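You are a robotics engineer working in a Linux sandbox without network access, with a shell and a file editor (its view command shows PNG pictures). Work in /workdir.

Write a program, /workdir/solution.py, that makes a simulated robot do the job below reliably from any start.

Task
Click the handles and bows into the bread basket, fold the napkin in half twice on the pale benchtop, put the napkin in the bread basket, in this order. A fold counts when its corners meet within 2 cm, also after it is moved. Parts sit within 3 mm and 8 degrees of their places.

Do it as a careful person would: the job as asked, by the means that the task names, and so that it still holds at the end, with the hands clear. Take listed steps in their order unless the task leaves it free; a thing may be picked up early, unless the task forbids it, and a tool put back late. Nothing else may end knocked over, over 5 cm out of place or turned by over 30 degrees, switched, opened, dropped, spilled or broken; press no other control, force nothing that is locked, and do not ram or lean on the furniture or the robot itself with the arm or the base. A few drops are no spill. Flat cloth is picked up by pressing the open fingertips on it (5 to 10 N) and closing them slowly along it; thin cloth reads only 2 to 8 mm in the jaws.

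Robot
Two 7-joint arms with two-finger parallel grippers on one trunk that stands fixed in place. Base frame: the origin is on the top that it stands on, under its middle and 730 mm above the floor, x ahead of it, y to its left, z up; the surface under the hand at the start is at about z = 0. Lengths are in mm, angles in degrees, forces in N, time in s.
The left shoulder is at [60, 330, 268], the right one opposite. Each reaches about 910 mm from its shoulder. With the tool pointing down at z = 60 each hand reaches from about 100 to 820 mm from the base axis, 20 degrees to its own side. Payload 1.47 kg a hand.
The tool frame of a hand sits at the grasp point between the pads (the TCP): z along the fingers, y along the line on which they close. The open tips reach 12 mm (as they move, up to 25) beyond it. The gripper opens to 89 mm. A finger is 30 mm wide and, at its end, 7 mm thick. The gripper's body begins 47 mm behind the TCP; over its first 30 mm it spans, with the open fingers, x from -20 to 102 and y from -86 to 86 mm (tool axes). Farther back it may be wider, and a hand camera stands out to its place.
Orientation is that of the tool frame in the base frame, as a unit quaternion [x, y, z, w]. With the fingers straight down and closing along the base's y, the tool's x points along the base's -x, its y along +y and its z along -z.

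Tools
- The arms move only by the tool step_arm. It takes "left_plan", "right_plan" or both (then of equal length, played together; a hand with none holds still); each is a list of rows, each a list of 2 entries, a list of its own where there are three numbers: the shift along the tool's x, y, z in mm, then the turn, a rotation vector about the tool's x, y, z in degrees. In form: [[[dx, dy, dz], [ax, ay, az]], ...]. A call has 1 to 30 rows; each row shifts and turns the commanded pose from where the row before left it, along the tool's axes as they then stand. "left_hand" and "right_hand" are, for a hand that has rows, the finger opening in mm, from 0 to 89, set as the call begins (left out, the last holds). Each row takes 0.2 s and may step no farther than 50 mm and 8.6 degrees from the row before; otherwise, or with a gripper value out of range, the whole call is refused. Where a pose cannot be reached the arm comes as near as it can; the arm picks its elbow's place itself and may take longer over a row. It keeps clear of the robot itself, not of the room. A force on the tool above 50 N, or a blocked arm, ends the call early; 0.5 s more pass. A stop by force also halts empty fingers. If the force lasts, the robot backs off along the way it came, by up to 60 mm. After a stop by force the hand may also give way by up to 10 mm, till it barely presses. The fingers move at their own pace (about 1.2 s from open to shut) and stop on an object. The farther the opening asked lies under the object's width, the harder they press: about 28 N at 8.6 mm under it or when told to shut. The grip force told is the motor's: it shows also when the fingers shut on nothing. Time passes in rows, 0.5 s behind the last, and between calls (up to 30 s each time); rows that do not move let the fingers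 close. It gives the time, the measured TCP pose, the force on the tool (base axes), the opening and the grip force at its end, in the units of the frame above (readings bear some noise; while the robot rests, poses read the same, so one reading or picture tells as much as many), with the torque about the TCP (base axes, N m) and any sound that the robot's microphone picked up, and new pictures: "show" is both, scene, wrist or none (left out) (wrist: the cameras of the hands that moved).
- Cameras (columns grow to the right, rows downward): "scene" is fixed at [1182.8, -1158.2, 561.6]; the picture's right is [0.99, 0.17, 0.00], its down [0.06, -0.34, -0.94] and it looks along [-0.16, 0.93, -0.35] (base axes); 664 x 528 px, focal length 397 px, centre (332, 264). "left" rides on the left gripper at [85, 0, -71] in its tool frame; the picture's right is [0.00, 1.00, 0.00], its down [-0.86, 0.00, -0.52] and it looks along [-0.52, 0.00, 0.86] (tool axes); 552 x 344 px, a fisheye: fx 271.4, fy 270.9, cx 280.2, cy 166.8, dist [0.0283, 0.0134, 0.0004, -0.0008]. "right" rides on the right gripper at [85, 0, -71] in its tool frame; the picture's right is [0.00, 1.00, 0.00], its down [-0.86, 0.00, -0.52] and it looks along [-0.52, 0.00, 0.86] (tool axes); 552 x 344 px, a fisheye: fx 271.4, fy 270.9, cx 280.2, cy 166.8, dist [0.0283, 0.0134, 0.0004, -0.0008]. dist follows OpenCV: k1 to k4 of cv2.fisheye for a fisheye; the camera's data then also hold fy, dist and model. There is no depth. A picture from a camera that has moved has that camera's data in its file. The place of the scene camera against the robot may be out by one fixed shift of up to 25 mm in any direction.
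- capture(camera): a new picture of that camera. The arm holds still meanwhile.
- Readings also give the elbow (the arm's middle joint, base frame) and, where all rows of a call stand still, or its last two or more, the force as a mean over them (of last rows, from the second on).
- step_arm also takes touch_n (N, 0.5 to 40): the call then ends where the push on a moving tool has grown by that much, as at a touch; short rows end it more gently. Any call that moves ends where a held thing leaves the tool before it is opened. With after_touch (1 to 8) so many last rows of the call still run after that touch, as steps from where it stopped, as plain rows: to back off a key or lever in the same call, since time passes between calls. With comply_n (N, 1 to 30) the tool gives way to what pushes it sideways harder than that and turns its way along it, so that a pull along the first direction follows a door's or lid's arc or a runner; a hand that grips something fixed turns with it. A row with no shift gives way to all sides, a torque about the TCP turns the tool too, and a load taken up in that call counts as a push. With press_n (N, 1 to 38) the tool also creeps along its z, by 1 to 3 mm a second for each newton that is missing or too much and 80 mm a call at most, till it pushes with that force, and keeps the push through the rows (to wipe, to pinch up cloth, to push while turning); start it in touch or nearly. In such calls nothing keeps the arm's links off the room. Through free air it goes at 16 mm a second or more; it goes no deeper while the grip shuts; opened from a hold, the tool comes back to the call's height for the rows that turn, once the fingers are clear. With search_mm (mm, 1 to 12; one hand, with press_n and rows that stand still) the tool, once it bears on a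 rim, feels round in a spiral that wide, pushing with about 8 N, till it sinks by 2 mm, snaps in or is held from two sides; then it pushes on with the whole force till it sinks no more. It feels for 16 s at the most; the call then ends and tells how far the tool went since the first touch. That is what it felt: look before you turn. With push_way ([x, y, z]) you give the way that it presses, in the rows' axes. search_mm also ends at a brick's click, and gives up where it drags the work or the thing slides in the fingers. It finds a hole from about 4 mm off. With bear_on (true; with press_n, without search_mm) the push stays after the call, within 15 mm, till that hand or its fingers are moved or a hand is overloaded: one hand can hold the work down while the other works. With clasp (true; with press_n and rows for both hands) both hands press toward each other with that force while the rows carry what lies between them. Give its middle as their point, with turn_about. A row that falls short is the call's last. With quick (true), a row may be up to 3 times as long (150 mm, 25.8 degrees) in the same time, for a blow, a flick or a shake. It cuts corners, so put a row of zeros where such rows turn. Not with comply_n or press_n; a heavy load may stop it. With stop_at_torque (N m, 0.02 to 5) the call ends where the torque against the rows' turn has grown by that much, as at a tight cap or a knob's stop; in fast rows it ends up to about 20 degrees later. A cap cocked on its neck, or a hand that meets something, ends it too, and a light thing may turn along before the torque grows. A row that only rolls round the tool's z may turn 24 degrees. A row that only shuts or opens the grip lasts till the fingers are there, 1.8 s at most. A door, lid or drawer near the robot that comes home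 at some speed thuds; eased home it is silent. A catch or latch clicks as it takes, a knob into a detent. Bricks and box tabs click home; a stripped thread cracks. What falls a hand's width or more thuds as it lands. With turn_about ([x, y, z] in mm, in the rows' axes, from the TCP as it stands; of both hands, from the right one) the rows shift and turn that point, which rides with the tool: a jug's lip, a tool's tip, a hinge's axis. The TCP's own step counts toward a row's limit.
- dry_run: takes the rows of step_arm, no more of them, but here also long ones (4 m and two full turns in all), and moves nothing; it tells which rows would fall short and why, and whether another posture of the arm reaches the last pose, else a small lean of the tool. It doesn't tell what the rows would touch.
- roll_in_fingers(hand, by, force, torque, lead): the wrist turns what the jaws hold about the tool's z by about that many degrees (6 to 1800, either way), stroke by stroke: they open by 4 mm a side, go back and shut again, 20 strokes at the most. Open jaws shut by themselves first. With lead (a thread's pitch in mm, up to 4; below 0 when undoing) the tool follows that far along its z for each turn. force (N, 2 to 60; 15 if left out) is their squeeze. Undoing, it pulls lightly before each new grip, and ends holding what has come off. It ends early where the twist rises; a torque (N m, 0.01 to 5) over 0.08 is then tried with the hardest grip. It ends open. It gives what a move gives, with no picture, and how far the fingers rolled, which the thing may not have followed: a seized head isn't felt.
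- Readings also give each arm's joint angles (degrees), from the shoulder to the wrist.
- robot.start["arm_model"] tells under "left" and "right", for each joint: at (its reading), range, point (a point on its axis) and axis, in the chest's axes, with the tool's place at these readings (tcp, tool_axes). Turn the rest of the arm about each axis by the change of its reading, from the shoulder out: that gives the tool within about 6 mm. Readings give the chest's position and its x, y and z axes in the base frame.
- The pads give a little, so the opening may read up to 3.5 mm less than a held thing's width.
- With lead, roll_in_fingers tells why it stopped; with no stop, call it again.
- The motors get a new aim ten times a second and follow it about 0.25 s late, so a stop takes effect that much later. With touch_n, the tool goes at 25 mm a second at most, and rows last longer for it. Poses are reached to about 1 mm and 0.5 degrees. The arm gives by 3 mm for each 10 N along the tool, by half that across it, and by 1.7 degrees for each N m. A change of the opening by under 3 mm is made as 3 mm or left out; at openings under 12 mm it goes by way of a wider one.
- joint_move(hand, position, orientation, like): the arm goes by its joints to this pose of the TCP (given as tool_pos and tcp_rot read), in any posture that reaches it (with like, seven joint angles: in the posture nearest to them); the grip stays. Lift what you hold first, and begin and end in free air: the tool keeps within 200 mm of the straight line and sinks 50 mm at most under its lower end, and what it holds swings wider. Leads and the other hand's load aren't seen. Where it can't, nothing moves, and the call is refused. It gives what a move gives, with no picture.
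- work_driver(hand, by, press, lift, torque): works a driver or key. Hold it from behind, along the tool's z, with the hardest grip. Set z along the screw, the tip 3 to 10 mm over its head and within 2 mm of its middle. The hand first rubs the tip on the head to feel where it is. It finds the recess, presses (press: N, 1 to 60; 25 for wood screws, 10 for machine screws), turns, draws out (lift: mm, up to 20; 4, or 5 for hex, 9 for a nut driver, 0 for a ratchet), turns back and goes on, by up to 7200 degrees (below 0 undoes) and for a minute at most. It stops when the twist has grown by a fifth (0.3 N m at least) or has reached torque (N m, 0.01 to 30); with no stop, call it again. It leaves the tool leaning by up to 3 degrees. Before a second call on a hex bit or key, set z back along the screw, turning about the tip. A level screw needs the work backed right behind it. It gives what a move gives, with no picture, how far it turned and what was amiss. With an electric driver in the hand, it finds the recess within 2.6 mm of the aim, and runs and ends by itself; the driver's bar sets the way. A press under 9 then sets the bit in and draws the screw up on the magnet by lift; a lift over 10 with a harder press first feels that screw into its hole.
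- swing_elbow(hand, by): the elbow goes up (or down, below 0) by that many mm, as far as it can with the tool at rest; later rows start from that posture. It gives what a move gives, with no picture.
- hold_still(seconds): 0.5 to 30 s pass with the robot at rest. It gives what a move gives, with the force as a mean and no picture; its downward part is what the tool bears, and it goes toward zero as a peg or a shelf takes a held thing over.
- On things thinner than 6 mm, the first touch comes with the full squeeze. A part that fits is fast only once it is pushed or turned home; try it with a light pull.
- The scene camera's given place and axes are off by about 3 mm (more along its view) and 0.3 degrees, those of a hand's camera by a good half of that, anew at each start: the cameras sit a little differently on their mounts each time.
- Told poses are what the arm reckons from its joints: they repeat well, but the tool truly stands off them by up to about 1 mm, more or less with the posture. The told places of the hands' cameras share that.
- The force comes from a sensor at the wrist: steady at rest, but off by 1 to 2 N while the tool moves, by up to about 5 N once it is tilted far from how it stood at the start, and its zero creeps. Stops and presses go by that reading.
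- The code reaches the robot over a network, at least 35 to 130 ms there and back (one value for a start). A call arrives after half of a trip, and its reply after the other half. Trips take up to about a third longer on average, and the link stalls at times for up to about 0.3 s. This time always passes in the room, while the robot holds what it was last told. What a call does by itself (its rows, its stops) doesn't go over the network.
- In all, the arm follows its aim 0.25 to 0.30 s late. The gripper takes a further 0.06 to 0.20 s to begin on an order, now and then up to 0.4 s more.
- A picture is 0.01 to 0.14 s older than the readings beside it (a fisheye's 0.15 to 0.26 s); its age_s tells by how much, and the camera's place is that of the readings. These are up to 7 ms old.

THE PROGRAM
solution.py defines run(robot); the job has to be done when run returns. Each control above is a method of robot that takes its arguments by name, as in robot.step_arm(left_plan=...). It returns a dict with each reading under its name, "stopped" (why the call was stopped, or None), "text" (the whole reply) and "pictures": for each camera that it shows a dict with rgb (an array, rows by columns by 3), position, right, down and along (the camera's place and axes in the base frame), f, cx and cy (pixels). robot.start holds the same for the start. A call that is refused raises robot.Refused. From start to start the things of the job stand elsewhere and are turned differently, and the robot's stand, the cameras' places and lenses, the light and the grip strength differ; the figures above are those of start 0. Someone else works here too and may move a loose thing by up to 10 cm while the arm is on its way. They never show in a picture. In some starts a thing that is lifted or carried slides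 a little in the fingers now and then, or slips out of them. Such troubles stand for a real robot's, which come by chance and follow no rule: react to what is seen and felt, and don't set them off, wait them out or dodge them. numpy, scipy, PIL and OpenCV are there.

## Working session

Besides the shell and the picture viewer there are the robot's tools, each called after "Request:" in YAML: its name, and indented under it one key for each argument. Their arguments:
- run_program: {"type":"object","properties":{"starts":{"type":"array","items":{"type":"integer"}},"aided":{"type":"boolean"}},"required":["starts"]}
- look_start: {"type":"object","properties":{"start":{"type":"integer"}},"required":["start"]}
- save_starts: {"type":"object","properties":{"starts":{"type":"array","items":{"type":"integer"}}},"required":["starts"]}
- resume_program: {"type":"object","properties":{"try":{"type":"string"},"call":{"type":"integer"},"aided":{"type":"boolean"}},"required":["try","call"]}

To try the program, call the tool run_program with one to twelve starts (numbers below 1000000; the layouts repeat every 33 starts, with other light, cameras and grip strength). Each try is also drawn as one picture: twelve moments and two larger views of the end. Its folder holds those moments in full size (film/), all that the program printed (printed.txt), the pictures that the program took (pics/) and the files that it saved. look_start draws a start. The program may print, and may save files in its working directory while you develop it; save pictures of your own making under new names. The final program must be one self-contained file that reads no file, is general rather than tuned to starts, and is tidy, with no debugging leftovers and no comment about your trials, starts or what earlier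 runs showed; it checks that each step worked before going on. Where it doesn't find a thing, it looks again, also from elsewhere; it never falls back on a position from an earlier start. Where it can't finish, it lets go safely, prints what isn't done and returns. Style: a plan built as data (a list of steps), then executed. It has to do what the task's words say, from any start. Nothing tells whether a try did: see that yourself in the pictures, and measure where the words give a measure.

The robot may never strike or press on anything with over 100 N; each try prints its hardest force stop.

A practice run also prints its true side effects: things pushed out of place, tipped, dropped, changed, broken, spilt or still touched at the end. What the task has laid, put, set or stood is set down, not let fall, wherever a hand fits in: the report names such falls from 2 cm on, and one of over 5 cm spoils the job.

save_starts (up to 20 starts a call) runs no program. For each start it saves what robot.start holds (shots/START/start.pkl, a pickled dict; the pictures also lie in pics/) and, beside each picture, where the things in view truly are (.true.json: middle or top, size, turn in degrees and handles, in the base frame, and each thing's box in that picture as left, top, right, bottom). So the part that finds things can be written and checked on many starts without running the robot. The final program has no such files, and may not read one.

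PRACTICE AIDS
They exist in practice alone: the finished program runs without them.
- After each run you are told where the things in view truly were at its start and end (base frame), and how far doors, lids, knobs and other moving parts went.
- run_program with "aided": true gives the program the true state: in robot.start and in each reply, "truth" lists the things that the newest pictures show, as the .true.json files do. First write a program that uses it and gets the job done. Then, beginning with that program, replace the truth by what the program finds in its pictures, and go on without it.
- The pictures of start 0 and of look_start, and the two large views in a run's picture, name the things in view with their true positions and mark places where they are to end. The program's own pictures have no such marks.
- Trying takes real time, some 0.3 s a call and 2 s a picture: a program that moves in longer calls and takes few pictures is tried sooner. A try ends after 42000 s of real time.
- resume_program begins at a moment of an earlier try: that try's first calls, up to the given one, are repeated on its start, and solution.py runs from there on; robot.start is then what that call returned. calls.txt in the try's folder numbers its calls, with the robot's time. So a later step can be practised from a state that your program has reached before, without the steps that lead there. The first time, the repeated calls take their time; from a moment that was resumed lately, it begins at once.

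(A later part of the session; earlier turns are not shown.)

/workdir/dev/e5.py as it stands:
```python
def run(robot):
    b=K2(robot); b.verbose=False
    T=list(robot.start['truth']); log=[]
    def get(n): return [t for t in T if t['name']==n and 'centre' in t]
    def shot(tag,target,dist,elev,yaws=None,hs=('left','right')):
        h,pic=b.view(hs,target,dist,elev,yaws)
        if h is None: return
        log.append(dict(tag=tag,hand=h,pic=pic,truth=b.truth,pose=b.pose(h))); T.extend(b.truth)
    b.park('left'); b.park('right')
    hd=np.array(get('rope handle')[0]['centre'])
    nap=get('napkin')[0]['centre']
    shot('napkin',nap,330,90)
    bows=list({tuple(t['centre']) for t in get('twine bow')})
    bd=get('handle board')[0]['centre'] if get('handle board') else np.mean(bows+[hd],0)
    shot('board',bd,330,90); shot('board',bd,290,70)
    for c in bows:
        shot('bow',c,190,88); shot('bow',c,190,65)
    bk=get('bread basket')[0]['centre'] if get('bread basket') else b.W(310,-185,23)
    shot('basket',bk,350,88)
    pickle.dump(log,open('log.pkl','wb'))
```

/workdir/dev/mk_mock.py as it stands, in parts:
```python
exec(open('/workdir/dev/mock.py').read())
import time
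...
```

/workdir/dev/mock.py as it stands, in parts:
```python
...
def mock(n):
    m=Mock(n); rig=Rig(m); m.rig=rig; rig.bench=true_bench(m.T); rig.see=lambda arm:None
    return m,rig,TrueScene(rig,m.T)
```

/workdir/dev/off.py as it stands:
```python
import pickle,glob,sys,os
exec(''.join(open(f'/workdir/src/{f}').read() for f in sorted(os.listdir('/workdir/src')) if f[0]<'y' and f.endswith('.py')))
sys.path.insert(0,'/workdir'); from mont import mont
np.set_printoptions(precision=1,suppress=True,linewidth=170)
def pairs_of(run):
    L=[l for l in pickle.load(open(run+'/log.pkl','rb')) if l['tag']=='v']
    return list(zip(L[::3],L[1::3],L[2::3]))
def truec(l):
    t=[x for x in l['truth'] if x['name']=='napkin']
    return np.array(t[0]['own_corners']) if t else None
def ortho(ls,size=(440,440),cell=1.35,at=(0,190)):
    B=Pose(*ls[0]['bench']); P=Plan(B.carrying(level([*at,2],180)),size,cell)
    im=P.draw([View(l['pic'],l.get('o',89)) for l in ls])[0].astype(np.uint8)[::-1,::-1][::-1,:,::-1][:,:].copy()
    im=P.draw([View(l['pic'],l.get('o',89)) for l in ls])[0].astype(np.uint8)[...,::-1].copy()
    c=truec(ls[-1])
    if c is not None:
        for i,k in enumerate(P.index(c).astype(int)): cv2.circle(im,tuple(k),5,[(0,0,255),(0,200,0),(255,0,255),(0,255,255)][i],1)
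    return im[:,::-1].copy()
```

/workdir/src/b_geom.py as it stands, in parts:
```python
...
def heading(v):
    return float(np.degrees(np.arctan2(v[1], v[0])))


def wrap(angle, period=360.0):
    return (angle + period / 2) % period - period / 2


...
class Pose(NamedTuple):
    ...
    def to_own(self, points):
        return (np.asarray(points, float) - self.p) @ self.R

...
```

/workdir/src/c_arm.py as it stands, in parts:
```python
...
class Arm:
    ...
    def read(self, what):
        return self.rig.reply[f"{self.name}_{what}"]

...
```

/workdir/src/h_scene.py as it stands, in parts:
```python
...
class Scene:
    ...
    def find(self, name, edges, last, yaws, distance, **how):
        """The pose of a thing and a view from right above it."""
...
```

```bash
cd /workdir && cat src/h_scene.py src/g_bow.py src/f_things.py
```

```text
# ---------------------------------------------------------------- the scene

class Kind(NamedTuple):
    """A kind of part. The fingers close along its x, and its pegs point along -z."""
    name: str
    grip: tuple           # where the fingers take it
    width: float          # what the jaws read on it
    opening: float        # with which they come and go
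    holds: tuple          # where its grip may lie on the pads: off their middle, back from their tips, and the cost of that
    most_roll: int        # how far the hand may be rolled about x against the pegs
    box: Box


HANDLE = Kind("handle", (0, 0, 48.5), 8.8, 34, ((0, 14, 0),), 40, Box(level([0, 0, 27], 0), (7, 47, 27)))
BOW_HOLDS = tuple((side * aside, back, cost) for aside, back, cost in
                  ((0, 9, 0), (0, 6, 0.3), (6, 7, 0.3), (9, 5, 1), (0, 3, 1.5), (11.5, 3, 2.5)) for side in ((1, -1) if aside else (1,)))
TWINE_BOW = Kind("bow", (0, 0, 0), 38.4, 58, BOW_HOLDS, 180, Box(level([0, 0, -8], 0), (23, 10, 13)))
PEG_LENGTH = 11


class Seat(NamedTuple):
    name: str
    kind: Kind
    place: Pose           # of its part, in the basket's frame


SEATS = [Seat(f"{name} handle", HANDLE, level([x, 0, RIM_Z], 0)) for name, x in (("left", RIM), ("right", -RIM))] + [
    Seat(f"{name} bow", TWINE_BOW, level([x, RIM, RIM_Z + 12], 0)) for name, x in (("left", 70), ("middle", 0), ("right", -70))]
RACK = [level([x, 0, 22], 0) for x in (-60, -110)]      # the handles on the board
BOARD_BOXES = [Box(level([0, 0, 4], 0), (130, 60, 4)), Box(level([50, 0, 11], 0), (57, 47, 11)), Box(level([-85, 0, 11], 0), (37, 52, 11))]
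BASKET_BOXES = [Box(level(RIM * way(yaw) + RIM_Z / 2 * UP, yaw), (7.5, 125, RIM_Z / 2)) for yaw in (0, 90, 180, 270)]
LOOKOUTS = [(u, depth, 0) for depth in (200, 450) for u in (-340, 340, 0)]      # from these all of the bench is seen
TRIANGLE = ((-70, -25), (70, -25), (0, 45))


class Scene:
    """Finds things and keeps where they were last seen."""

    def __init__(self, rig):
        self.rig = rig
        self.board = self.basket = self.napkin_at = self.heap = None
        self.racked, self.bows, self.filled = list(RACK), [], []      # the loose handles and bows, and the seats with a part

    @property
    def yaw(self):
        return heading(self.rig.bench.R[:, 0])

    @property
    def area(self):
        """The frame, on the bench's front edge, of the free part beside the basket."""
        bench = self.rig.bench
        basket, board = bench.to_own([self.basket.p, self.board.p])[:, 0]
        return bench.shifted((basket + 310 * np.sign(board - basket)) * bench.R[:, 0])

    def basket_gap(self, points):
        return np.abs(self.basket.to_own(points)[..., :2]).max(-1) - 125

    def mark(self, without=None):
        """Tells the rig what stands on the bench, but for the part at a pose."""
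        groups = [(self.board, BOARD_BOXES), (self.basket, BASKET_BOXES)] + [(bow, [TWINE_BOW.box]) for bow in self.bows]
        groups += [(self.board.carrying(place), [HANDLE.box]) for place in self.racked]
        groups += [(self.basket.carrying(seat.place), [seat.kind.box]) for seat in self.filled]
        self.rig.boxes = [Box(frame.carrying(box.pose), box.half) for frame, boxes in groups for box in boxes
                          if without is None or len(boxes) > 1 or norm(frame.p - without.p) > 10]
        self.rig.boxes += [self.heap] if self.heap else []

    def places(self, *first):
        """Where to look for a thing: at these places, then all over the bench."""
        return [at_height(p, 0) for p in first] + list(self.rig.bench.to_base(LOOKOUTS))

    def find_bench(self):
        """Finds the bench's front edge and its ends; if need be, the hands turn their cameras."""
        rig = self.rig
        views = [View(rig.robot.start["pictures"][arm.name], arm.opening) for arm in rig.arms]
        for lean in (-25, 50, 0):
            bench, score = locate(views, BENCH_EDGES, level([450, 0, 0], 90), (1900, 1300), np.arange(-60, 61, 2))
            if score > 0.1:
                rig.bench = bench
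                return
            rig.glide_all({arm: [turned(arm.pose, [0, lean, 0])] for arm in rig.arms})
            views += [rig.see(arm) for arm in rig.arms]
        raise Setback("the bench's edge is not in view")

    def survey(self):
        """Finds the bench and what is on it, and how the cameras sit on the hands."""
        self.find_bench()
        views, middle = [], self.rig.bench.carrying(level([0, 300, 0], 0))
        for row in np.reshape(self.places(), (2, -1, 3)):
            for place in row:
                with contextlib.suppress(Setback):
                    views += self.rig.look(place, 400)
            self.board, board = locate(views, BOARD_EDGES, middle, (1200, 640), np.arange(0, 360, 4))
            self.basket, basket = locate(views, BASKET_EDGES, middle, (1200, 640), np.arange(-45, 45, 3))
            if min(board, basket) > 0.35:
                break
        self.napkin_at = middle.p
        with contextlib.suppress(Setback):
            pose, size = Cloth(views, middle, (1200, 640), 2).rectangle(self.yaw)
            self.napkin_at, self.heap = pose.p, Box(pose, (*size / 2, 40))
        self.mark()
        self.find_board()
        views = self.find_basket()
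        self.basket = max((turned(self.basket, [0, 0, yaw]) for yaw in (0, 90, 180, 270)),
                          key=lambda pose: sum(dark_spot(views, p)[1] for p in pose.to_base(HOLES)))
        self.mark()
        for arm in sorted(self.rig.arms, key=lambda arm: arm.parked):
            views = []
            for yaw, distance in ((0, 240), (120, 330), (240, 280)):
                with contextlib.suppress(Setback):
                    views += self.rig.look(at_height(self.basket.p, RIM_Z), distance, arms=[arm], yaws=range(yaw, yaw + 90, 30))
            arm.mount = true_mount(views, self.basket)

    def find(self, name, edges, last, yaws, distance, **how):
        """The pose of a thing and a view from right above it."""
        places = self.places(last.p)
        while places and len(places) < 12:
            place = places.pop(0)
            with contextlib.suppress(Setback):
                views = self.rig.look(place, distance, **how)
                pose, score = locate(views, edges, Pose(place, last.R), (700, 700), yaws)
                if score > 0.35 and apart(pose.p, place) < 50:
                    return pose, views
                places[:0] = [pose.p] if score > 0.35 else []
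            distance, how = 340, {"arms": how.get("arms")}
        raise Setback(f"the {name} is nowhere to be seen")

    def find_board(self, **how):
        self.board, views = self.find("handle board", BOARD_EDGES, self.board, np.arange(0, 360, 4), 270, **how)
        self.mark()
        return views

    def find_basket(self, **how):
        self.basket, views = self.find("basket", BASKET_EDGES, self.basket, np.arange(-45, 45, 3), 320, **how)
        self.mark()
        return views

    def look_at_bows(self, place, distance, **how):
        """Brings the loose bows round a place up to date."""
        views = self.rig.look(place, distance, TRIANGLE, **how)
        seen = [bow for bow in bows_in(views) if apart(bow.p, place) < 0.7 * distance]
        seated = [self.basket.to_base(seat.place.p) for seat in self.filled]
        self.bows = [bow for bow in self.bows if apart(bow.p, place) > 0.25 * distance and all(apart(bow.p, new.p) > 20 for new in seen)]
        self.bows += [bow for bow in seen if all(norm(bow.p - p) > 12 for p in seated)]
        self.mark()
        return seen

    def find_bows(self, *first):
        """Looks round till it knows of a loose bow."""
        for place in self.places(*first, self.board.to_base([60, 0, 0]), self.basket.p):
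            if not self.bows:
                with contextlib.suppress(Setback):
                    self.look_at_bows(place, 320)
        if not self.bows:
            raise Setback("no loose bow is to be seen")


# ---------------------------------------------------------------- seeing the bows
# A bow's frame: the origin in the middle of its loops, x along them, the peg along -z.

LOOP = np.array([(5, 3.3), (10, 6.7), (15, 9), (19, 7.9), (21.2, 4), (21.7, 0)])
LOOP = np.vstack([LOOP, LOOP[-2::-1] * [1, -1]])
TWINE = np.array([np.c_[LOOP * [side * long, wide], [z] * len(LOOP)] for side in (1, -1)
                  for long, wide, z in ((1, 1, 2.5), (1, 1, -2.5), (0.88, 0.9, 0), (0.76, 0.7, 0))])
KNOT = np.vstack([cylinder(6.2, -4, 4), cylinder(3, 5.8)])
COLLAR, PEG = cylinder(5.9, -4, -12), np.vstack([cylinder(2.8, -12, -21), cylinder(1.5, -23)])
BOW = np.vstack([TWINE.reshape(-1, 3), KNOT, COLLAR, PEG])


def redness(rgb):
    """From 0 for all else to 1 for the bows' twine."""
    return ((log_ratio(rgb, 0, 1) - 0.5 * log_ratio(rgb, 1, 2) - 0.3) / 0.4).clip(0, 1) * (rgb[..., 0] > 25)


class BowSight:
    """The part of a view that shows a bow."""
    ZOOM = 2

    def __init__(self, view, p):
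        self.view, self.scale = view, self.ZOOM * view.focal[0] / norm(p - view.eye.p)      # pixels to a mm
        self.size = int(80 * self.scale)
        self.corner = view.pixels(p) - self.size / 2 / self.ZOOM
        at = np.dstack(np.meshgrid(*[np.arange(self.size) / self.ZOOM] * 2)) + self.corner
        red, warmth, self.free = (cv2.remap(image.astype(np.float32), at.astype(np.float32), None, cv2.INTER_LINEAR)
                                  for image in (redness(view.rgb), view.tones[..., 0], view.free))
        wood = ((warmth - np.median(warmth[red >= 0.9 * red.max()]) - 0.14) / 0.16).clip(0, 1)
        self.twine, self.wood = (2 * red - 1) * self.free, (wood - blur(wood, 5 * self.scale) - red - 0.1) * self.free

    def match(self, pose):
        """The area, in square mm, over which a bow drawn at a pose agrees with the picture, less that where it doesn't."""
        at = (16 * self.ZOOM * (self.view.pixels(pose.to_base(BOW)) - self.corner)).astype(np.int32)
        twine, knot, collar, peg = np.split(at, np.cumsum([TWINE.size // 3, len(KNOT), len(COLLAR)]))
        drawn = np.zeros((self.size, self.size), np.uint8)
        behind = pose.to_own(self.view.eye.p)[2] > 0
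        for layer in (2, 1) if behind else (1, 2):
            for part in (collar, peg) if layer == 2 else (knot,):
                cv2.fillConvexPoly(drawn, cv2.convexHull(part), layer, shift=4)
            if layer == 1:
                cv2.polylines(drawn, twine.reshape(len(TWINE), -1, 2), False, 1, round(3.2 * self.scale) - 1, shift=4)
        return (self.twine[drawn == 1].sum() + self.wood[drawn == 2].sum()) / self.scale ** 2


def fit_bow(sights, guess, spreads, rounds):
    """The pose near a guess that suits the sights best, and how well. Spreads: of shifts and turns along its own axes."""
    spreads = np.array(spreads, float)
    free = np.flatnonzero(spreads)

    def pose(x):
        change = np.zeros(6)
        change[free] = x * spreads[free]
        return guess.carrying(Pose(change[:3], turn(change[3:])))

    best = optimize.minimize(lambda x: x @ x / 2 - np.mean([sight.match(pose(x)) for sight in sights]), np.zeros(len(free)),
                             method="Nelder-Mead", options=dict(initial_simplex=np.eye(len(free) + 1, len(free)), maxfev=rounds))
    return pose(best.x), -best.fun


def bow_at(views, p):
    """The pose of the bow that lies at a point, and how well it suits the views."""
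    sights = [BowSight(view, p) for view in views if view.sample(p[None, None], view.free).all()]
    tries = [Pose(p, turn([0, 0, yaw]) @ turn([0, pitch, 0]) @ turn([roll, 0, 0])) for yaw in range(0, 180, 15)
             for pitch in (-30, 0, 30) for roll in range(0, 360, 45)]
    tries.sort(key=lambda pose: -sum(sight.match(pose) for sight in sights))
    fits = [fit_bow(sights, pose, (2, 2, 2, 15, 10, 8), 80) for pose in tries[:6]]
    for _ in range(2):
        best = max(fits, key=lambda fit: fit[1])[0]
        fits = [fit_bow(sights, turned(best, [over, 0, 0]), (1, 1, 1, 6, 4, 3), 150) for over in (0, 180)]
    return max(fits, key=lambda fit: fit[1])


def bows_in(views):
    """The poses of the bows that two or more views show."""
    spots = []
    for view in views:
        red = (redness(view.rgb) > 0.5) & (view.free > 0)
        labels, count = ndimage.label(cv2.dilate(red.astype(np.uint8), np.ones((3, 3)), iterations=int(1500 / view.eye.p[2])))
        for label in range(1, count + 1):
            points = view.on_level(np.argwhere(red & (labels == label))[:, ::-1], 15)
            if len(points) * (norm(points.mean(0) - view.eye.p) / view.focal[0]) ** 2 > 150:
                parts = 1 + int(np.ptp(points, axis=0).max() / 65)      # bows that touch in the picture
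                middles = cluster.vq.kmeans(points, parts, seed=0)[0]
                spots += [(view.eye.p, middle) for middle in middles]
    found, tried = [], []
    for (eye, p), (other_eye, other_p) in itertools.combinations(spots, 2):
        if norm(eye - other_eye) > 30 and apart(p, other_p) < 45:
            p, miss = meeting(np.array([eye, other_eye]), [p, other_p])
            if miss < 5 and -10 < p[2] < 80 and all(norm(p - known) > 12 for known in tried):
                tried.append(p)
                pose, match = bow_at(views, p)
                if match > 230 and all(norm(pose.p - bow.p) > 10 for bow in found):
                    found.append(pose)
    return found


# ---------------------------------------------------------------- seeing bench, board and basket

def outline(x0, x1, y0, y1, z, warmer, brighter):
    """Points on a level rectangle: place, inward normal, and how warmth and brightness rise toward the inside."""
    xs, ys = (np.linspace(a + 4, b - 4, int((b - a) / 5)) for a, b in ((x0, x1), (y0, y1)))
    return np.array([(x, y, z, 0, n, 0, warmer, brighter) for y, n in ((y0, 1), (y1, -1)) for x in xs]
                    + [(x, y, z, n, 0, 0, warmer, brighter) for x, n in ((x0, 1), (x1, -1)) for y in ys])


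RIM, RIM_Z = 117.5, 46     # from the basket's middle to the middle of its rim, and the rim's height
DARK = 0.25                # how much darker than the rim an empty hole is at least
BENCH_EDGES = outline(-615, 615, 0, BENCH_DEPTH, 0, 1, 0.3)
BENCH_EDGES = BENCH_EDGES[BENCH_EDGES[:, 1] < 450]
BOARD_EDGES = np.vstack([outline(-130, 130, -60, 60, 7, 0.8, -0.5), outline(-7, 107, -47, 47, 22, 0.3, 1),
                         outline(-122, -48, -52, 52, 22, 0.2, 0.6)])
BASKET_EDGES = np.vstack([outline(-125, 125, -125, 125, RIM_Z, 1, 0), outline(-110, 110, -110, 110, RIM_Z, 0, -0.5)])
HOLES = np.array([(x, y, RIM_Z) for x in (-RIM, RIM) for y in (-40, 40)] + [(x, RIM, RIM_Z) for x in (-70, 0, 70)])


def agreement(views, edges, pose, reach):
    """How well the views show some edges at a pose, from -1 to 1; what no view shows counts nothing."""
    total = weight = 0
    for view in views:
        points = pose.to_base([edges[:, :3] + reach * edges[:, 3:6], edges[:, :3] - reach * edges[:, 3:6]])
        inside, outside = view.sample(points, view.tones)
        seen = view.sample(points, view.free).min(0)
        total, weight = total + seen * (np.tanh((inside - outside) / 0.2) * edges[:, 6:]).sum(1), weight + seen
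    return (total / np.maximum(weight, 1)).sum() / np.abs(edges[:, 6:]).sum()


def locate(views, edges, frame, size, yaws):
    """The pose, within a patch of the bench, at which the views show some edges best, and how well they do."""
    plan = Plan(frame.lifted_to(edges[:, 2].mean()), size, 4)
    slopes, weight = 0, 0
    for view in views:
        seen = plan.grow(view.sample(plan.points, view.free) > 0.99, -12)[..., None]
        down, across = np.gradient(blur(view.sample(plan.points, view.tones), 1.2), axis=(0, 1))
        slopes, weight = slopes + seen * np.tanh(np.dstack([across, down]) / 0.06), weight + seen
    reach = int(norm(edges[:, :2]).max() / plan.cell) + 2
    slopes = np.pad(slopes / np.maximum(weight, 1), [(reach, reach)] * 2 + [(0, 0)]).astype(np.float32)
    matches = []
    for yaw in yaws:
        R, model = turn([0, 0, yaw]), np.zeros((2 * reach + 1, 2 * reach + 1, 4), np.float32)
        column, row = (edges[:, :3] @ R.T / plan.cell + reach).round().astype(int).T[:2]
        np.add.at(model, (row, column), ((edges[:, 3:6] @ R.T)[:, :2, None] * edges[:, None, 6:]).reshape(-1, 4))
        matches.append((*cv2.minMaxLoc(cv2.matchTemplate(slopes, model, cv2.TM_CCORR))[1::2], yaw))
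    _, at, yaw = max(matches)
    return refine(views, edges, level(plan.place(at), yaw + heading(frame.R[:, 0])))


def refine(views, edges, pose):
    x = np.r_[pose.p[:2], heading(pose.R[:, 0])]
    for step in (5, 1.5):
        x = optimize.minimize(lambda x: -agreement(views, edges, level([*x[:2], 0], x[2]), step), x, method="Nelder-Mead",
                              options=dict(initial_simplex=x + step * np.eye(4, 3) * [1, 1, 0.4], xatol=0.03)).x
    pose = level([*x[:2], 0], x[2])
    return pose, agreement(views, edges, pose, 3)


def dark_spot(views, p):
    """The darkest small spot near a point of the basket's rim, and how much darker it is than the rim round it."""
    plan = Plan(level(p, 0), (24, 24), 0.25)
    images = [view.sample(plan.points, view.tones)[..., 1] for view in views if view.sample(plan.points, view.free).min() > 0.99]
    if not images:
        return p, 0
    image = np.mean(images, 0)
    depth = np.where(apart(plan.points, p) < 3.5, blur(image, 14) - blur(image, 6), -1)
    return plan.points[np.unravel_index(depth.argmax(), depth.shape)], depth.max()


def true_mount(views, basket):
    """Where a camera sits against its told place, from views of the basket's holes from several sides."""
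    sightings = []
    for view in views:
        spots = [dark_spot([view], p) for p in refine([view], BASKET_EDGES, basket)[0].to_base(HOLES)]
        sightings += [(view, hole, view.rays(view.pixels(p)) @ view.eye.R) for hole, (p, depth) in zip(HOLES, spots) if depth > DARK]

    def misses(x):
        mount, pose = Pose(x[:3], turn(x[3:6])), basket.carrying(level([x[6], x[7], 0], x[8]))
        own = [(view.eye.carrying(mount).to_own(pose.to_base(hole)), ray) for view, hole, ray in sightings]
        return np.r_[np.ravel([np.cross(p, ray) for p, ray in own]) / 0.7, x[:3] / 1.5, x[3:6] / 0.25, x[6:] / 20]

    x = optimize.least_squares(misses, np.zeros(9), loss="soft_l1").x
    return Pose(x[:3], turn(x[3:6]))
```

```bash
cd /workdir && cat src/d_view.py src/x_steps.py dev/mock.py dev/ts.py dev/dbg.py dev/ed.py
```

```text
# ---------------------------------------------------------------- pictures

CAMERA = Pose(np.array([85, 0, -71]), np.array([[0, -0.857, -0.515], [1, 0, 0], [0, -0.515, 0.857]]))      # in the tool frame


class View:
    """A hand camera's picture with its place."""

    def __init__(self, picture, opening, mount=level([0, 0, 0], 0)):
        self.rgb = picture["rgb"].astype(np.float32)
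        self.eye = Pose(np.array(picture["position"], float),
                        np.transpose([picture["right"], picture["down"], picture["along"]])).carrying(mount)
        self.focal = np.array([picture["f"], picture.get("fy", picture["f"])])
        self.centre = np.array([picture["cx"], picture["cy"]])
        self.dist = picture["dist"]
        self.tones = np.dstack([log_ratio(self.rgb, 1, 2), np.log(self.rgb.mean(-1) + 6)])      # warmth and brightness
        self.free = np.ones(self.rgb.shape[:2], np.float32)      # where the hand itself isn't in the way
        half, tip, tool = opening / 2, tip_depth(opening), self.eye.carrying(CAMERA.inverse())
        finger = [(x, y, z) for x in (-16, 16) for y, z in ((half, tip), (half + 8, tip), (half, -40), (half + 20, -25))]
        knuckle = [(x, y, z) for x in (-22, 22) for y, z in ((half, -28), (half + 20, -30), (0, -50), (52 + opening / 3, -58), (0, -70))]
        for part, side in itertools.product((finger, knuckle), (1, -1)):
            hull = cv2.convexHull(self.pixels(tool.to_base(np.multiply(part, [1, side, 1]))).astype(np.int32))
            cv2.polylines(cv2.fillPoly(self.free, [hull], 0), [hull], True, 0, 10)

    def spread(self, angle):
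        return 1 + sum(k * angle ** (2 * i + 2) for i, k in enumerate(self.dist))

    def pixels(self, points):
        own = self.eye.to_own(points)
        off = norm(own[..., :2]) + 1e-9
        angle = np.arctan2(off, own[..., 2])
        return self.centre + self.focal * own[..., :2] * (angle * self.spread(angle) / off)[..., None]

    def rays(self, pixels):
        flat = (np.asarray(pixels, float) - self.centre) / self.focal
        off = angle = norm(flat) + 1e-9
        for _ in range(6):
            angle = off / self.spread(angle)
        own = np.concatenate([flat * (np.sin(angle) / off)[..., None], np.cos(angle)[..., None]], -1)
        return own @ self.eye.R.T

    def on_level(self, pixels, z):
        rays = self.rays(pixels)
        return self.eye.p + rays * ((z - self.eye.p[2]) / np.minimum(rays[..., 2:], -1e-3))

    def sample(self, points, image=None):
        """The picture's values at a grid of points; zero outside it."""
        at = self.pixels(points).astype(np.float32)
        return cv2.remap(self.rgb if image is None else image, at[..., 0], at[..., 1], cv2.INTER_LINEAR)


class Plan:
    """A level grid of points, for redrawing views as seen from straight above."""

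    def __init__(self, frame, size, cell):
        self.frame, self.cell = frame, cell
        self.half = np.array(size) / 2
        x, y = np.meshgrid(*(np.arange(-h, h + cell / 2, cell) for h in self.half))
        self.points = frame.to_base(np.dstack([x, y, 0 * x]))

    def place(self, column_row):
        flat = np.asarray(column_row, float) * self.cell - self.half
        return self.frame.to_base(np.concatenate([flat, 0 * flat[..., :1]], -1))

    def index(self, points):
        return (self.frame.to_own(points)[..., :2] + self.half) / self.cell

    def disc(self, radius):
        size = 2 * round(radius / self.cell) + 1
        return cv2.getStructuringElement(cv2.MORPH_ELLIPSE, (size, size))

    def grow(self, mask, radius):
        change = cv2.dilate if radius > 0 else cv2.erode
        return change(mask.astype(np.uint8), self.disc(abs(radius))) > 0

    def draw(self, views):
        """Each point's colour from the view that is nearest to it, and where any view shows it."""
        rgb, best = np.zeros(self.points.shape, np.float32), np.full(self.points.shape[:2], np.inf)
        for view in views:
            far = np.where(view.sample(self.points, view.free) > 0.99, norm(self.points - view.eye.p), np.inf)
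            rgb[far < best] = view.sample(self.points)[far < best]
            best = np.minimum(best, far)
        return rgb, np.isfinite(best)


def log_ratio(rgb, over, under):
    return np.log((rgb[..., over] + 6) / (rgb[..., under] + 6))


def blur(image, sigma):
    return cv2.GaussianBlur(np.asarray(image, np.float32), (0, 0), sigma)


def largest(mask):
    labels, count = ndimage.label(mask)
    return labels == 1 + np.argmax(np.bincount(labels.ravel(), minlength=2)[1:]) if count else mask


# ---------------------------------------------------------------- the plan

class Step(NamedTuple):
    goal: str
    work: Callable        # does the step
    check: Callable       # looks at the result and raises Setback if it isn't right
    recover: Callable     # frees the hands after a setback
    back: int = 0         # how many steps to go back after a setback
    tries: int = 4


def napkin_steps(napkin):
    yaw, half = napkin.scene.yaw, NAPKIN / 2
    return [
        Step("spread the napkin", napkin.spread, napkin.check_spread, napkin.put_down, tries=6),
        Step("fold the napkin in half", napkin.fold_once, lambda: napkin.check_shape(NAPKIN, half, yaw), napkin.put_down, 1),
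        Step("fold it in half again", napkin.fold_again, lambda: napkin.check_shape(half, half, yaw), napkin.put_down, 2),
        Step("lay it in the basket", napkin.put_in_basket, napkin.check_in_basket, napkin.put_down, 3),
    ]


def execute(plan):
    """Works through the steps; gives those that remain undone."""
    index, setbacks = 0, [0] * len(plan)
    while index < len(plan):
        step = plan[index]
        try:
            step.work()
            step.check()
            print(f"done: {step.goal}")
            index += 1
        except Setback as setback:
            print(f"setback ({step.goal}): {setback}")
            with contextlib.suppress(Setback):
                step.recover()
            setbacks[index] += 1
            if setbacks[index] >= step.tries:
                break
            index -= step.back
    return plan[index:]


exec(open('/workdir/dev/off.py').read()); exec(open('/workdir/dev/dbg.py').read()); exec(open('/workdir/dev/ts.py').read())
import json,copy
class Mock:
    class Refused(Exception): pass
    def __init__(self,n):
        self.start=pickle.load(open(f'/workdir/shots/{n}/start.pkl','rb'))
        self.T=[];
        for f in sorted(glob.glob(f'/workdir/shots/{n}/**/*.true.json',recursive=True)):
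            for t in json.load(open(f))['things']:
                if not any(t['name']==o['name'] and t.get('centre',t.get('top'))==o.get('centre',o.get('top')) for o in self.T): self.T.append(t)
        self.s={k:v for k,v in self.start.items() if k!='pictures'}; self.rig=None; self.grip=2.0; self.calls=0
    def setq(self,arm,q):
        P=arm.chain(q)[0]; self.s[arm.name+'_joint angles']=np.degrees(q).tolist()
    def setp(self,arm,P):
        self.s[arm.name+'_tool_pos']=P.p.tolist(); self.s[arm.name+'_tcp_rot']=Rotation.from_matrix(P.R).as_quat().tolist()
    def out(self): self.s['stopped']=None; self.s['text']=''; self.calls+=1; return dict(self.s)
    def step_arm(self,**a):
        if a.get('touch_n') and 'left_plan' in a and 'right_plan' in a:
            n=max(0,int((283-apart(*[x.pose.p for x in self.rig.arms]))/10)); a={**a,'left_plan':a['left_plan'][:min(n,2)],'right_plan':a['right_plan'][:min(n,2)]}
        for arm in self.rig.arms:
            P=arm.pose; q=arm.joints
            for sh,sp in a.get(arm.name+'_plan',[]):
                P=Pose(P.to_base(sh),P.R@turn(sp)); q2=arm.solve(P,q)
                if q2 is None: print('   MOCK unreachable',arm.name,self.rig.bench.to_own(P.p).round())
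                else: q=q2
            self.setp(arm,P); self.setq(arm,q)
            if arm.name+'_hand' in a: self.s[arm.name+'_opening']=max(a[arm.name+'_hand'],self.grip)
        self.s['t']+=0.5+0.2*max(len(a.get(n+'_plan',[])) for n in('left','right'))
        return self.out()
    def joint_move(self,hand,position,orientation,like):
        arm=[a for a in self.rig.arms if a.name==hand][0]
        self.setp(arm,Pose(np.array(position),Rotation.from_quat(orientation).as_matrix())); self.setq(arm,np.radians(like)); self.s['t']+=2.5; return self.out()
    def dry_run(self,**a): return {'text':''}
    def hold_still(self,**a): return self.out()
def mock(n):
    m=Mock(n); rig=Rig(m); m.rig=rig; rig.bench=true_bench(m.T); rig.see=lambda arm:None
    return m,rig,TrueScene(rig,m.T)
class TrueScene:
    def __init__(self,rig,T,handles=False):
        self.rig=rig; self.basket=true_basket(T); b=find(T,'handle board'); self.board=level(at_height(b[0]['centre'],0),b[0]['yaw']) if b else rig.bench.carrying(level([-320,160,0],0))
        self.napkin_at=np.array(find(T,'napkin')[0]['centre'],float) if find(T,'napkin') else rig.bench.to_base([0,330,0]); self.yaw=heading(rig.bench.R[:,0]); self.area=rig.bench
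        k=self.basket
        self.boxes=[Box(self.board.lifted_to(11),(130,60,11))]+[Box(k.carrying(level(turn([0,0,a])@[117.5,0,23],a)),(7.5,125,23)) for a in(0,90,180,270)]
        self.boxes+=[Box(k.carrying(level([x,0,73],0)),(7,47,28)) for x in(-117.5,117.5)]+[Box(k.carrying(level([0,117.5,54],0)),(95,11,9))]
    def basket_gap(self,p): return np.abs(self.basket.to_own(p)[...,:2]).max(-1)-125
def fullstart(robot):
    rig=Rig(robot); T=robot.start['truth']; rig.bench=true_bench(T); import sys; sys.stdout=open('log.txt','w',buffering=1)
    cap=robot.capture
    def see(arm):
        r=cap(camera=arm.name); rig.truth=r.get('truth'); rig.pic=r['pictures'][arm.name]; keep(rig,'v',o=arm.opening); return View(rig.pic,arm.opening)
    rig.see=see
    return rig,TrueScene(rig,T)
def which(rig,p):
    if not find(rig.truth,"napkin"): return "?"
    c=tc(rig); d=apart(c,p); return f'c{d.argmin()}:{d.min():.0f}'
def rescene(robot,bench=(559,36,135)):
    robot.start.setdefault('arm_model',MODEL); r=robot.hold_still(seconds=0.5); r.pop('pictures',None); robot.start.update(r)
    rig=Rig(robot); B=rig.bench=level([*bench[:2],0],bench[2]); k=B.to_base([310,215,23])
    T=[dict(name='bread basket',centre=k,yaw=bench[2])]; cap=robot.capture
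    def see(arm):
        r=cap(camera=arm.name); rig.truth=r.get('truth'); rig.pic=r['pictures'][arm.name]; keep(rig,'v',o=arm.opening); return View(rig.pic,arm.opening)
    rig.see=see
    return rig,TrueScene(rig,T)
def c4(rig,tag,cam='right'):
    for c in (cam,'scene'):
        r=rig.robot.capture(camera=c); t=find(r['truth'],'napkin')
        if t: break
    c=rig.bench.to_own(np.array(t[0]['own_corners'])); d=norm(c[:,None]-c)
    print(f'  {tag:8s}',str(c.round().astype(int).tolist()).replace(' ',''),'max %.0f'%d.max(),[a.opening for a in rig.arms if not a.parked])
    return c
# ---- dev helpers
import pickle, time
np.set_printoptions(precision=1,suppress=True,linewidth=170)
def extra(l):
    return [x[:200] for x in l['text'].split('\n') if not x.startswith(('left_','right_','t:','chest')) and 'joints allow' not in x and 'stops so far' not in x]
def say(arm,tag=''):
    l=arm.rig.reply
    print(tag,arm.name[0],'t',l['t'],'p',arm.pose.p,'F',arm.force,'o',arm.opening,'g',arm.read('gripper_force'),extra(l) or '')
def true_bench(truth):
    t=[t for t in truth if t['name']=='pale benchtop'][0]
    f=level(t['top'],t['yaw']); return level(f.to_base([0,-400,0]),t['yaw'])
def find(truth,name): return [t for t in truth if t['name']==name]
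def true_basket(truth):
    t=[t for t in truth if t['name']=='bread basket' and 'centre' in t][0]
    return level(at_height(t['centre'],0),t['yaw'])
def nap(rig,cam='scene',tag='',quiet=False):
    for c in [cam,'scene','right','left']:
        T=rig.robot.capture(camera=c)['truth']; t=find(T,'napkin')
        if t: break
    t=t[0]; c=np.array(t['own_corners'])
    if not quiet: print('  NAP',tag,rig.bench.to_own(c).round().astype(int).tolist(),'open',t['lies_open'],'top',t['top_z'],'sides',norm(c-np.roll(c,-1,0)).round().astype(int).tolist())
    return c
def lookdown(rig,target,h=430,arms=None,alone=True):
    best=None
    for arm in arms or rig.arms:
        for y in range(0,360,30):
            R=pointing(y,-31); c=np.array([target[0],target[1],h])+way(y)*h*0.25
            P=Pose(c-R@[85,0,-71],R); s=arm.strain(P)
            if best is None or s<best[0]: best=(s,arm,P)
    rig.travel(best[1],best[2],alone=alone); return best[1]
MODEL={'left': {'at': [27.25, 6.54, 11.41, 88.71, -1.3, 84.89, -141.3], 'range': [[-175.0, 175.0], [-116.0, 118.0], [-175.0, 175.0], [-3.0, 181.0], [-175.0, 175.0], [-95.0, 178.0], [-175.0, 175.0]], 'point': [[60.0, 330.0, 0.0], [60.0, 330.0, 0.0], [89.7, 314.7, 291.1], [130.4, 282.1, 285.3], [403.1, 65.8, 331.9], [403.1, 65.8, 331.9], [462.4, 18.3, 234.9]], 'axis': [[0.0, 0.0, -1.0], [0.4579, 0.889, 0.0], [-0.1012, 0.0521, -0.9935], [0.6235, 0.7815, -0.0225], [-0.7773, 0.6227, 0.0892], [0.6252, 0.7804, 0.0], [0.0001, -0.0001, 1.0]], 'slides': [False, False, False, False, False, False, False], 'tcp': [462.4, 18.3, 85.1], 'tool_axes': [[-1.0, 0.0, 0.0001], [0.0, 1.0, 0.0001], [-0.0001, 0.0001, -1.0]]}, 'right': {'at': [-62.59, -25.86, 42.03, 118.72, 17.11, 81.45, 153.72], 'range': [[-175.0, 175.0], [-116.0, 118.0], [-175.0, 175.0], [-3.0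, 181.0], [-175.0, 175.0], [-95.0, 178.0], [-175.0, 175.0]], 'point': [[60.0, -330.0, 0.0], [60.0, -330.0, 0.0], [1.2, -216.5, 263.7], [48.5, -231.5, 280.7], [372.5, -365.2, 303.2], [372.5, -365.2, 303.2], [440.7, -398.8, 206.2]], 'axis': [[0.0, 0.0, 1.0], [0.8878, 0.4603, 0.0], [-0.2008, 0.3873, 0.8998], [0.3821, 0.8767, -0.2921], [0.8876, -0.4362, -0.1482], [0.4409, 0.8975, -0.0011], [0.0, -0.0012, -1.0]], 'slides': [False, False, False, False, False, False, False], 'tcp': [440.7, -399.0, 56.4], 'tool_axes': [[-1.0, -0.0021, 0.0], [-0.0021, 1.0, -0.0012], [0.0, -0.0012, -1.0]]}}
def resumed(robot,bench=None):
    robot.start.setdefault('arm_model',MODEL)
    if 'left_tool_pos' not in robot.start:
        r=robot.hold_still(seconds=0.5); r.pop('pictures',None); robot.start.update(r)
    rig=Rig(robot)
    T=sum([robot.capture(camera=c)['truth'] for c in ('scene','left','right')],[]) if bench is None else None
    rig.bench=true_bench(T) if bench is None else level(level(bench[:2]+[0],bench[2]).to_base([0,-400,0]),bench[2])
    return rig
LOG=[]
def hook(rig):
    cap=rig.robot.capture
    def see(arm):
        r=cap(camera=arm.name); rig.truth=r.get('truth'); rig.pic=r['pictures'][arm.name]; return View(rig.pic)
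    rig.see=see
def keep(rig,tag,**kw):
    LOG.append(dict(tag=tag,pic=rig.pic,truth=rig.truth,t=rig.reply['t'],bench=tuple(rig.bench),**kw)); pickle.dump(LOG,open('log.pkl','wb'))
def tc(rig,tag=None):
    t=find(rig.truth,'napkin')[0]; c=np.array(t['own_corners'])
    if tag: print('  NAP',tag,rig.bench.to_own(c).round().astype(int).tolist(),t['lies_open'],'top',t['top_z'],'sides',norm(c-np.roll(c,-1,0)).round().astype(int).tolist())
    return c
_call=Rig.call; QUIET=False
def _loud(self,control,**a):
    r=_call(self,control,**a)
    if r['stopped'] and not (a.get('touch_n') and 'as was asked' in str(r['stopped'])) and not (QUIET and 'left the tool' in r['stopped']): print('   !!',control,r['t'],r['stopped'][:150])
    return r
Rig.call=_loud
def guarded(fn):
    def run(robot):
        try: fn(robot)
        except Exception as e:
            import traceback; print('EXC',repr(e)[:200],[(f.name,f.lineno) for f in traceback.extract_tb(e.__traceback__)[1:]])
    return run
def cs(rig,tag,cam='left'):
    for c in (cam,'scene'):
        r=rig.robot.capture(camera=c); t=find(r['truth'],'napkin')
        if t: break
    c=rig.bench.to_own(np.array(t[0]['own_corners']))
    print(f'  {tag:8s}',str(c.round().astype(int).tolist()).replace(' ',''),'tips',[str(rig.bench.to_own(a.pose.to_base([0,0,25])).round().astype(int).tolist()).replace(' ','')+f'o{a.opening}' for a in rig.arms if not a.parked])
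    return c
def edit(f,*pairs):
    s=open(f).read()
    for a,b in pairs:
        assert a in s,a
        s=s.replace(a,b)
    open(f,'w').write(s)
```

```bash
cd /workdir && cat > /tmp/b.py <<'E'
exec(open('/workdir/dev/mock.py').read())
for n in range(33):
    m,rig,ts=mock(n)
    B=find(m.T,'twine bow')
    print(n, 'board',rig.bench.to_own(ts.board.p)[:2].round().astype(int).tolist(),round(wrap(heading(ts.board.R[:,0])-ts.yaw)),' '.join('%s y%d t%d;'%(str(ts.board.to_own(t['centre']).round().astype(int).tolist()).replace(' ',''),wrap(t['yaw']-heading(ts.board.R[:,0])),t['tilt']) for t in B))
print(B[0])
E
python3 /tmp/b.py
```

```text
0 board [-317, 173] -8 [145,-33,10] y-128 t52; [89,85,14] y178 t180; [-19,49,19] y179 t90;
1 board [-318, 168] -16 [77,94,14] y0 t180; [40,-66,11] y-16 t91; [121,-37,19] y85 t90;
2 board [-302, 150] -9 [122,63,19] y-55 t90; [51,-34,25] y0 t0; [135,-25,11] y65 t91;
3 board [-321, 160] -3 [145,-21,14] y83 t180; [-20,58,19] y46 t90; [110,73,10] y16 t52;
4 board [-337, 162] 1 [96,67,17] y-136 t103; [39,-66,19] y166 t90; [134,-39,19] y-138 t90;
5 board [-289, 142] 13 [5,35,25] y0 t0; [31,-64,12] y-19 t96; [98,80,14] y146 t180;
6 board [-288, 178] -4 [-27,47,19] y-86 t90; [71,-63,19] y-171 t90; [151,3,9] y-138 t54;
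7 board [-301, 176] -3 [-11,61,19] y13 t90; [119,-50,19] y-15 t90; [15,-75,10] y177 t53;
8 board [-309, 160] 5 [4,35,25] y0 t0; [95,-82,14] y-14 t180; [63,84,14] y167 t180;
9 board [-322, 150] -2 [141,-20,10] y-33 t50; [-31,-42,19] y118 t90; [34,71,11] y0 t91;
10 board [-285, 160] -9 [87,84,14] y174 t180; [24,80,14] y147 t180; [-11,-29,24] y-87 t1;
11 board [-341, 164] 10 [20,81,14] y150 t180; [121,-20,19] y111 t90; [14,-84,14] y0 t180;
12 board [-302, 167] 8 [-16,59,19] y46 t90; [-10,-70,11] y-2 t91; [152,-8,14] y91 t180;
13 board [-320, 160] 0 [-7,48,18] y-89 t99; [86,-15,25] y25 t0; [126,63,20] y104 t99;
14 board [-338, 151] 13 [11,80,14] y166 t180; [143,39,10] y-141 t50; [120,-35,19] y66 t90;
15 board [-334, 146] -4 [34,78,9] y-27 t55; [79,62,19] y-1 t90; [147,-40,14] y74 t180;
16 board [-310, 165] 0 [140,72,11] y-71 t90; [12,-80,14] y-15 t180; [117,-73,14] y0 t180;
17 board [-322, 138] 9 [113,60,19] y77 t90; [50,-35,25] y0 t0; [120,-55,19] y81 t90;
18 board [-327, 187] -2 [-29,6,19] y-81 t90; [128,-41,19] y-71 t90; [133,28,19] y-46 t90;
19 board [-302, 175] -12 [79,62,14] y-170 t105; [-34,-24,19] y69 t90; [58,-65,16] y-33 t98;
20 board [-319, 142] -4 [133,-28,16] y114 t98; [51,-36,25] y0 t0; [140,42,10] y-150 t49;
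21 board [-320, 160] 0 [39,-48,14] y-33 t90; [94,-50,19] y102 t90; [92,40,25] y-12 t0;
22 board [-324, 119] -1 [-13,54,19] y-69 t90; [48,79,9] y-22 t56; [130,-67,11] y6 t91;
  File "/tmp/b.py", line 3, in <module>
    m,rig,ts=mock(n)
             ~~~~^^^
  File "<string>", line 37, in mock
  File "<string>", line 3, in __init__
  File "<string>", line 14, in true_basket
IndexError: list index out of range
```

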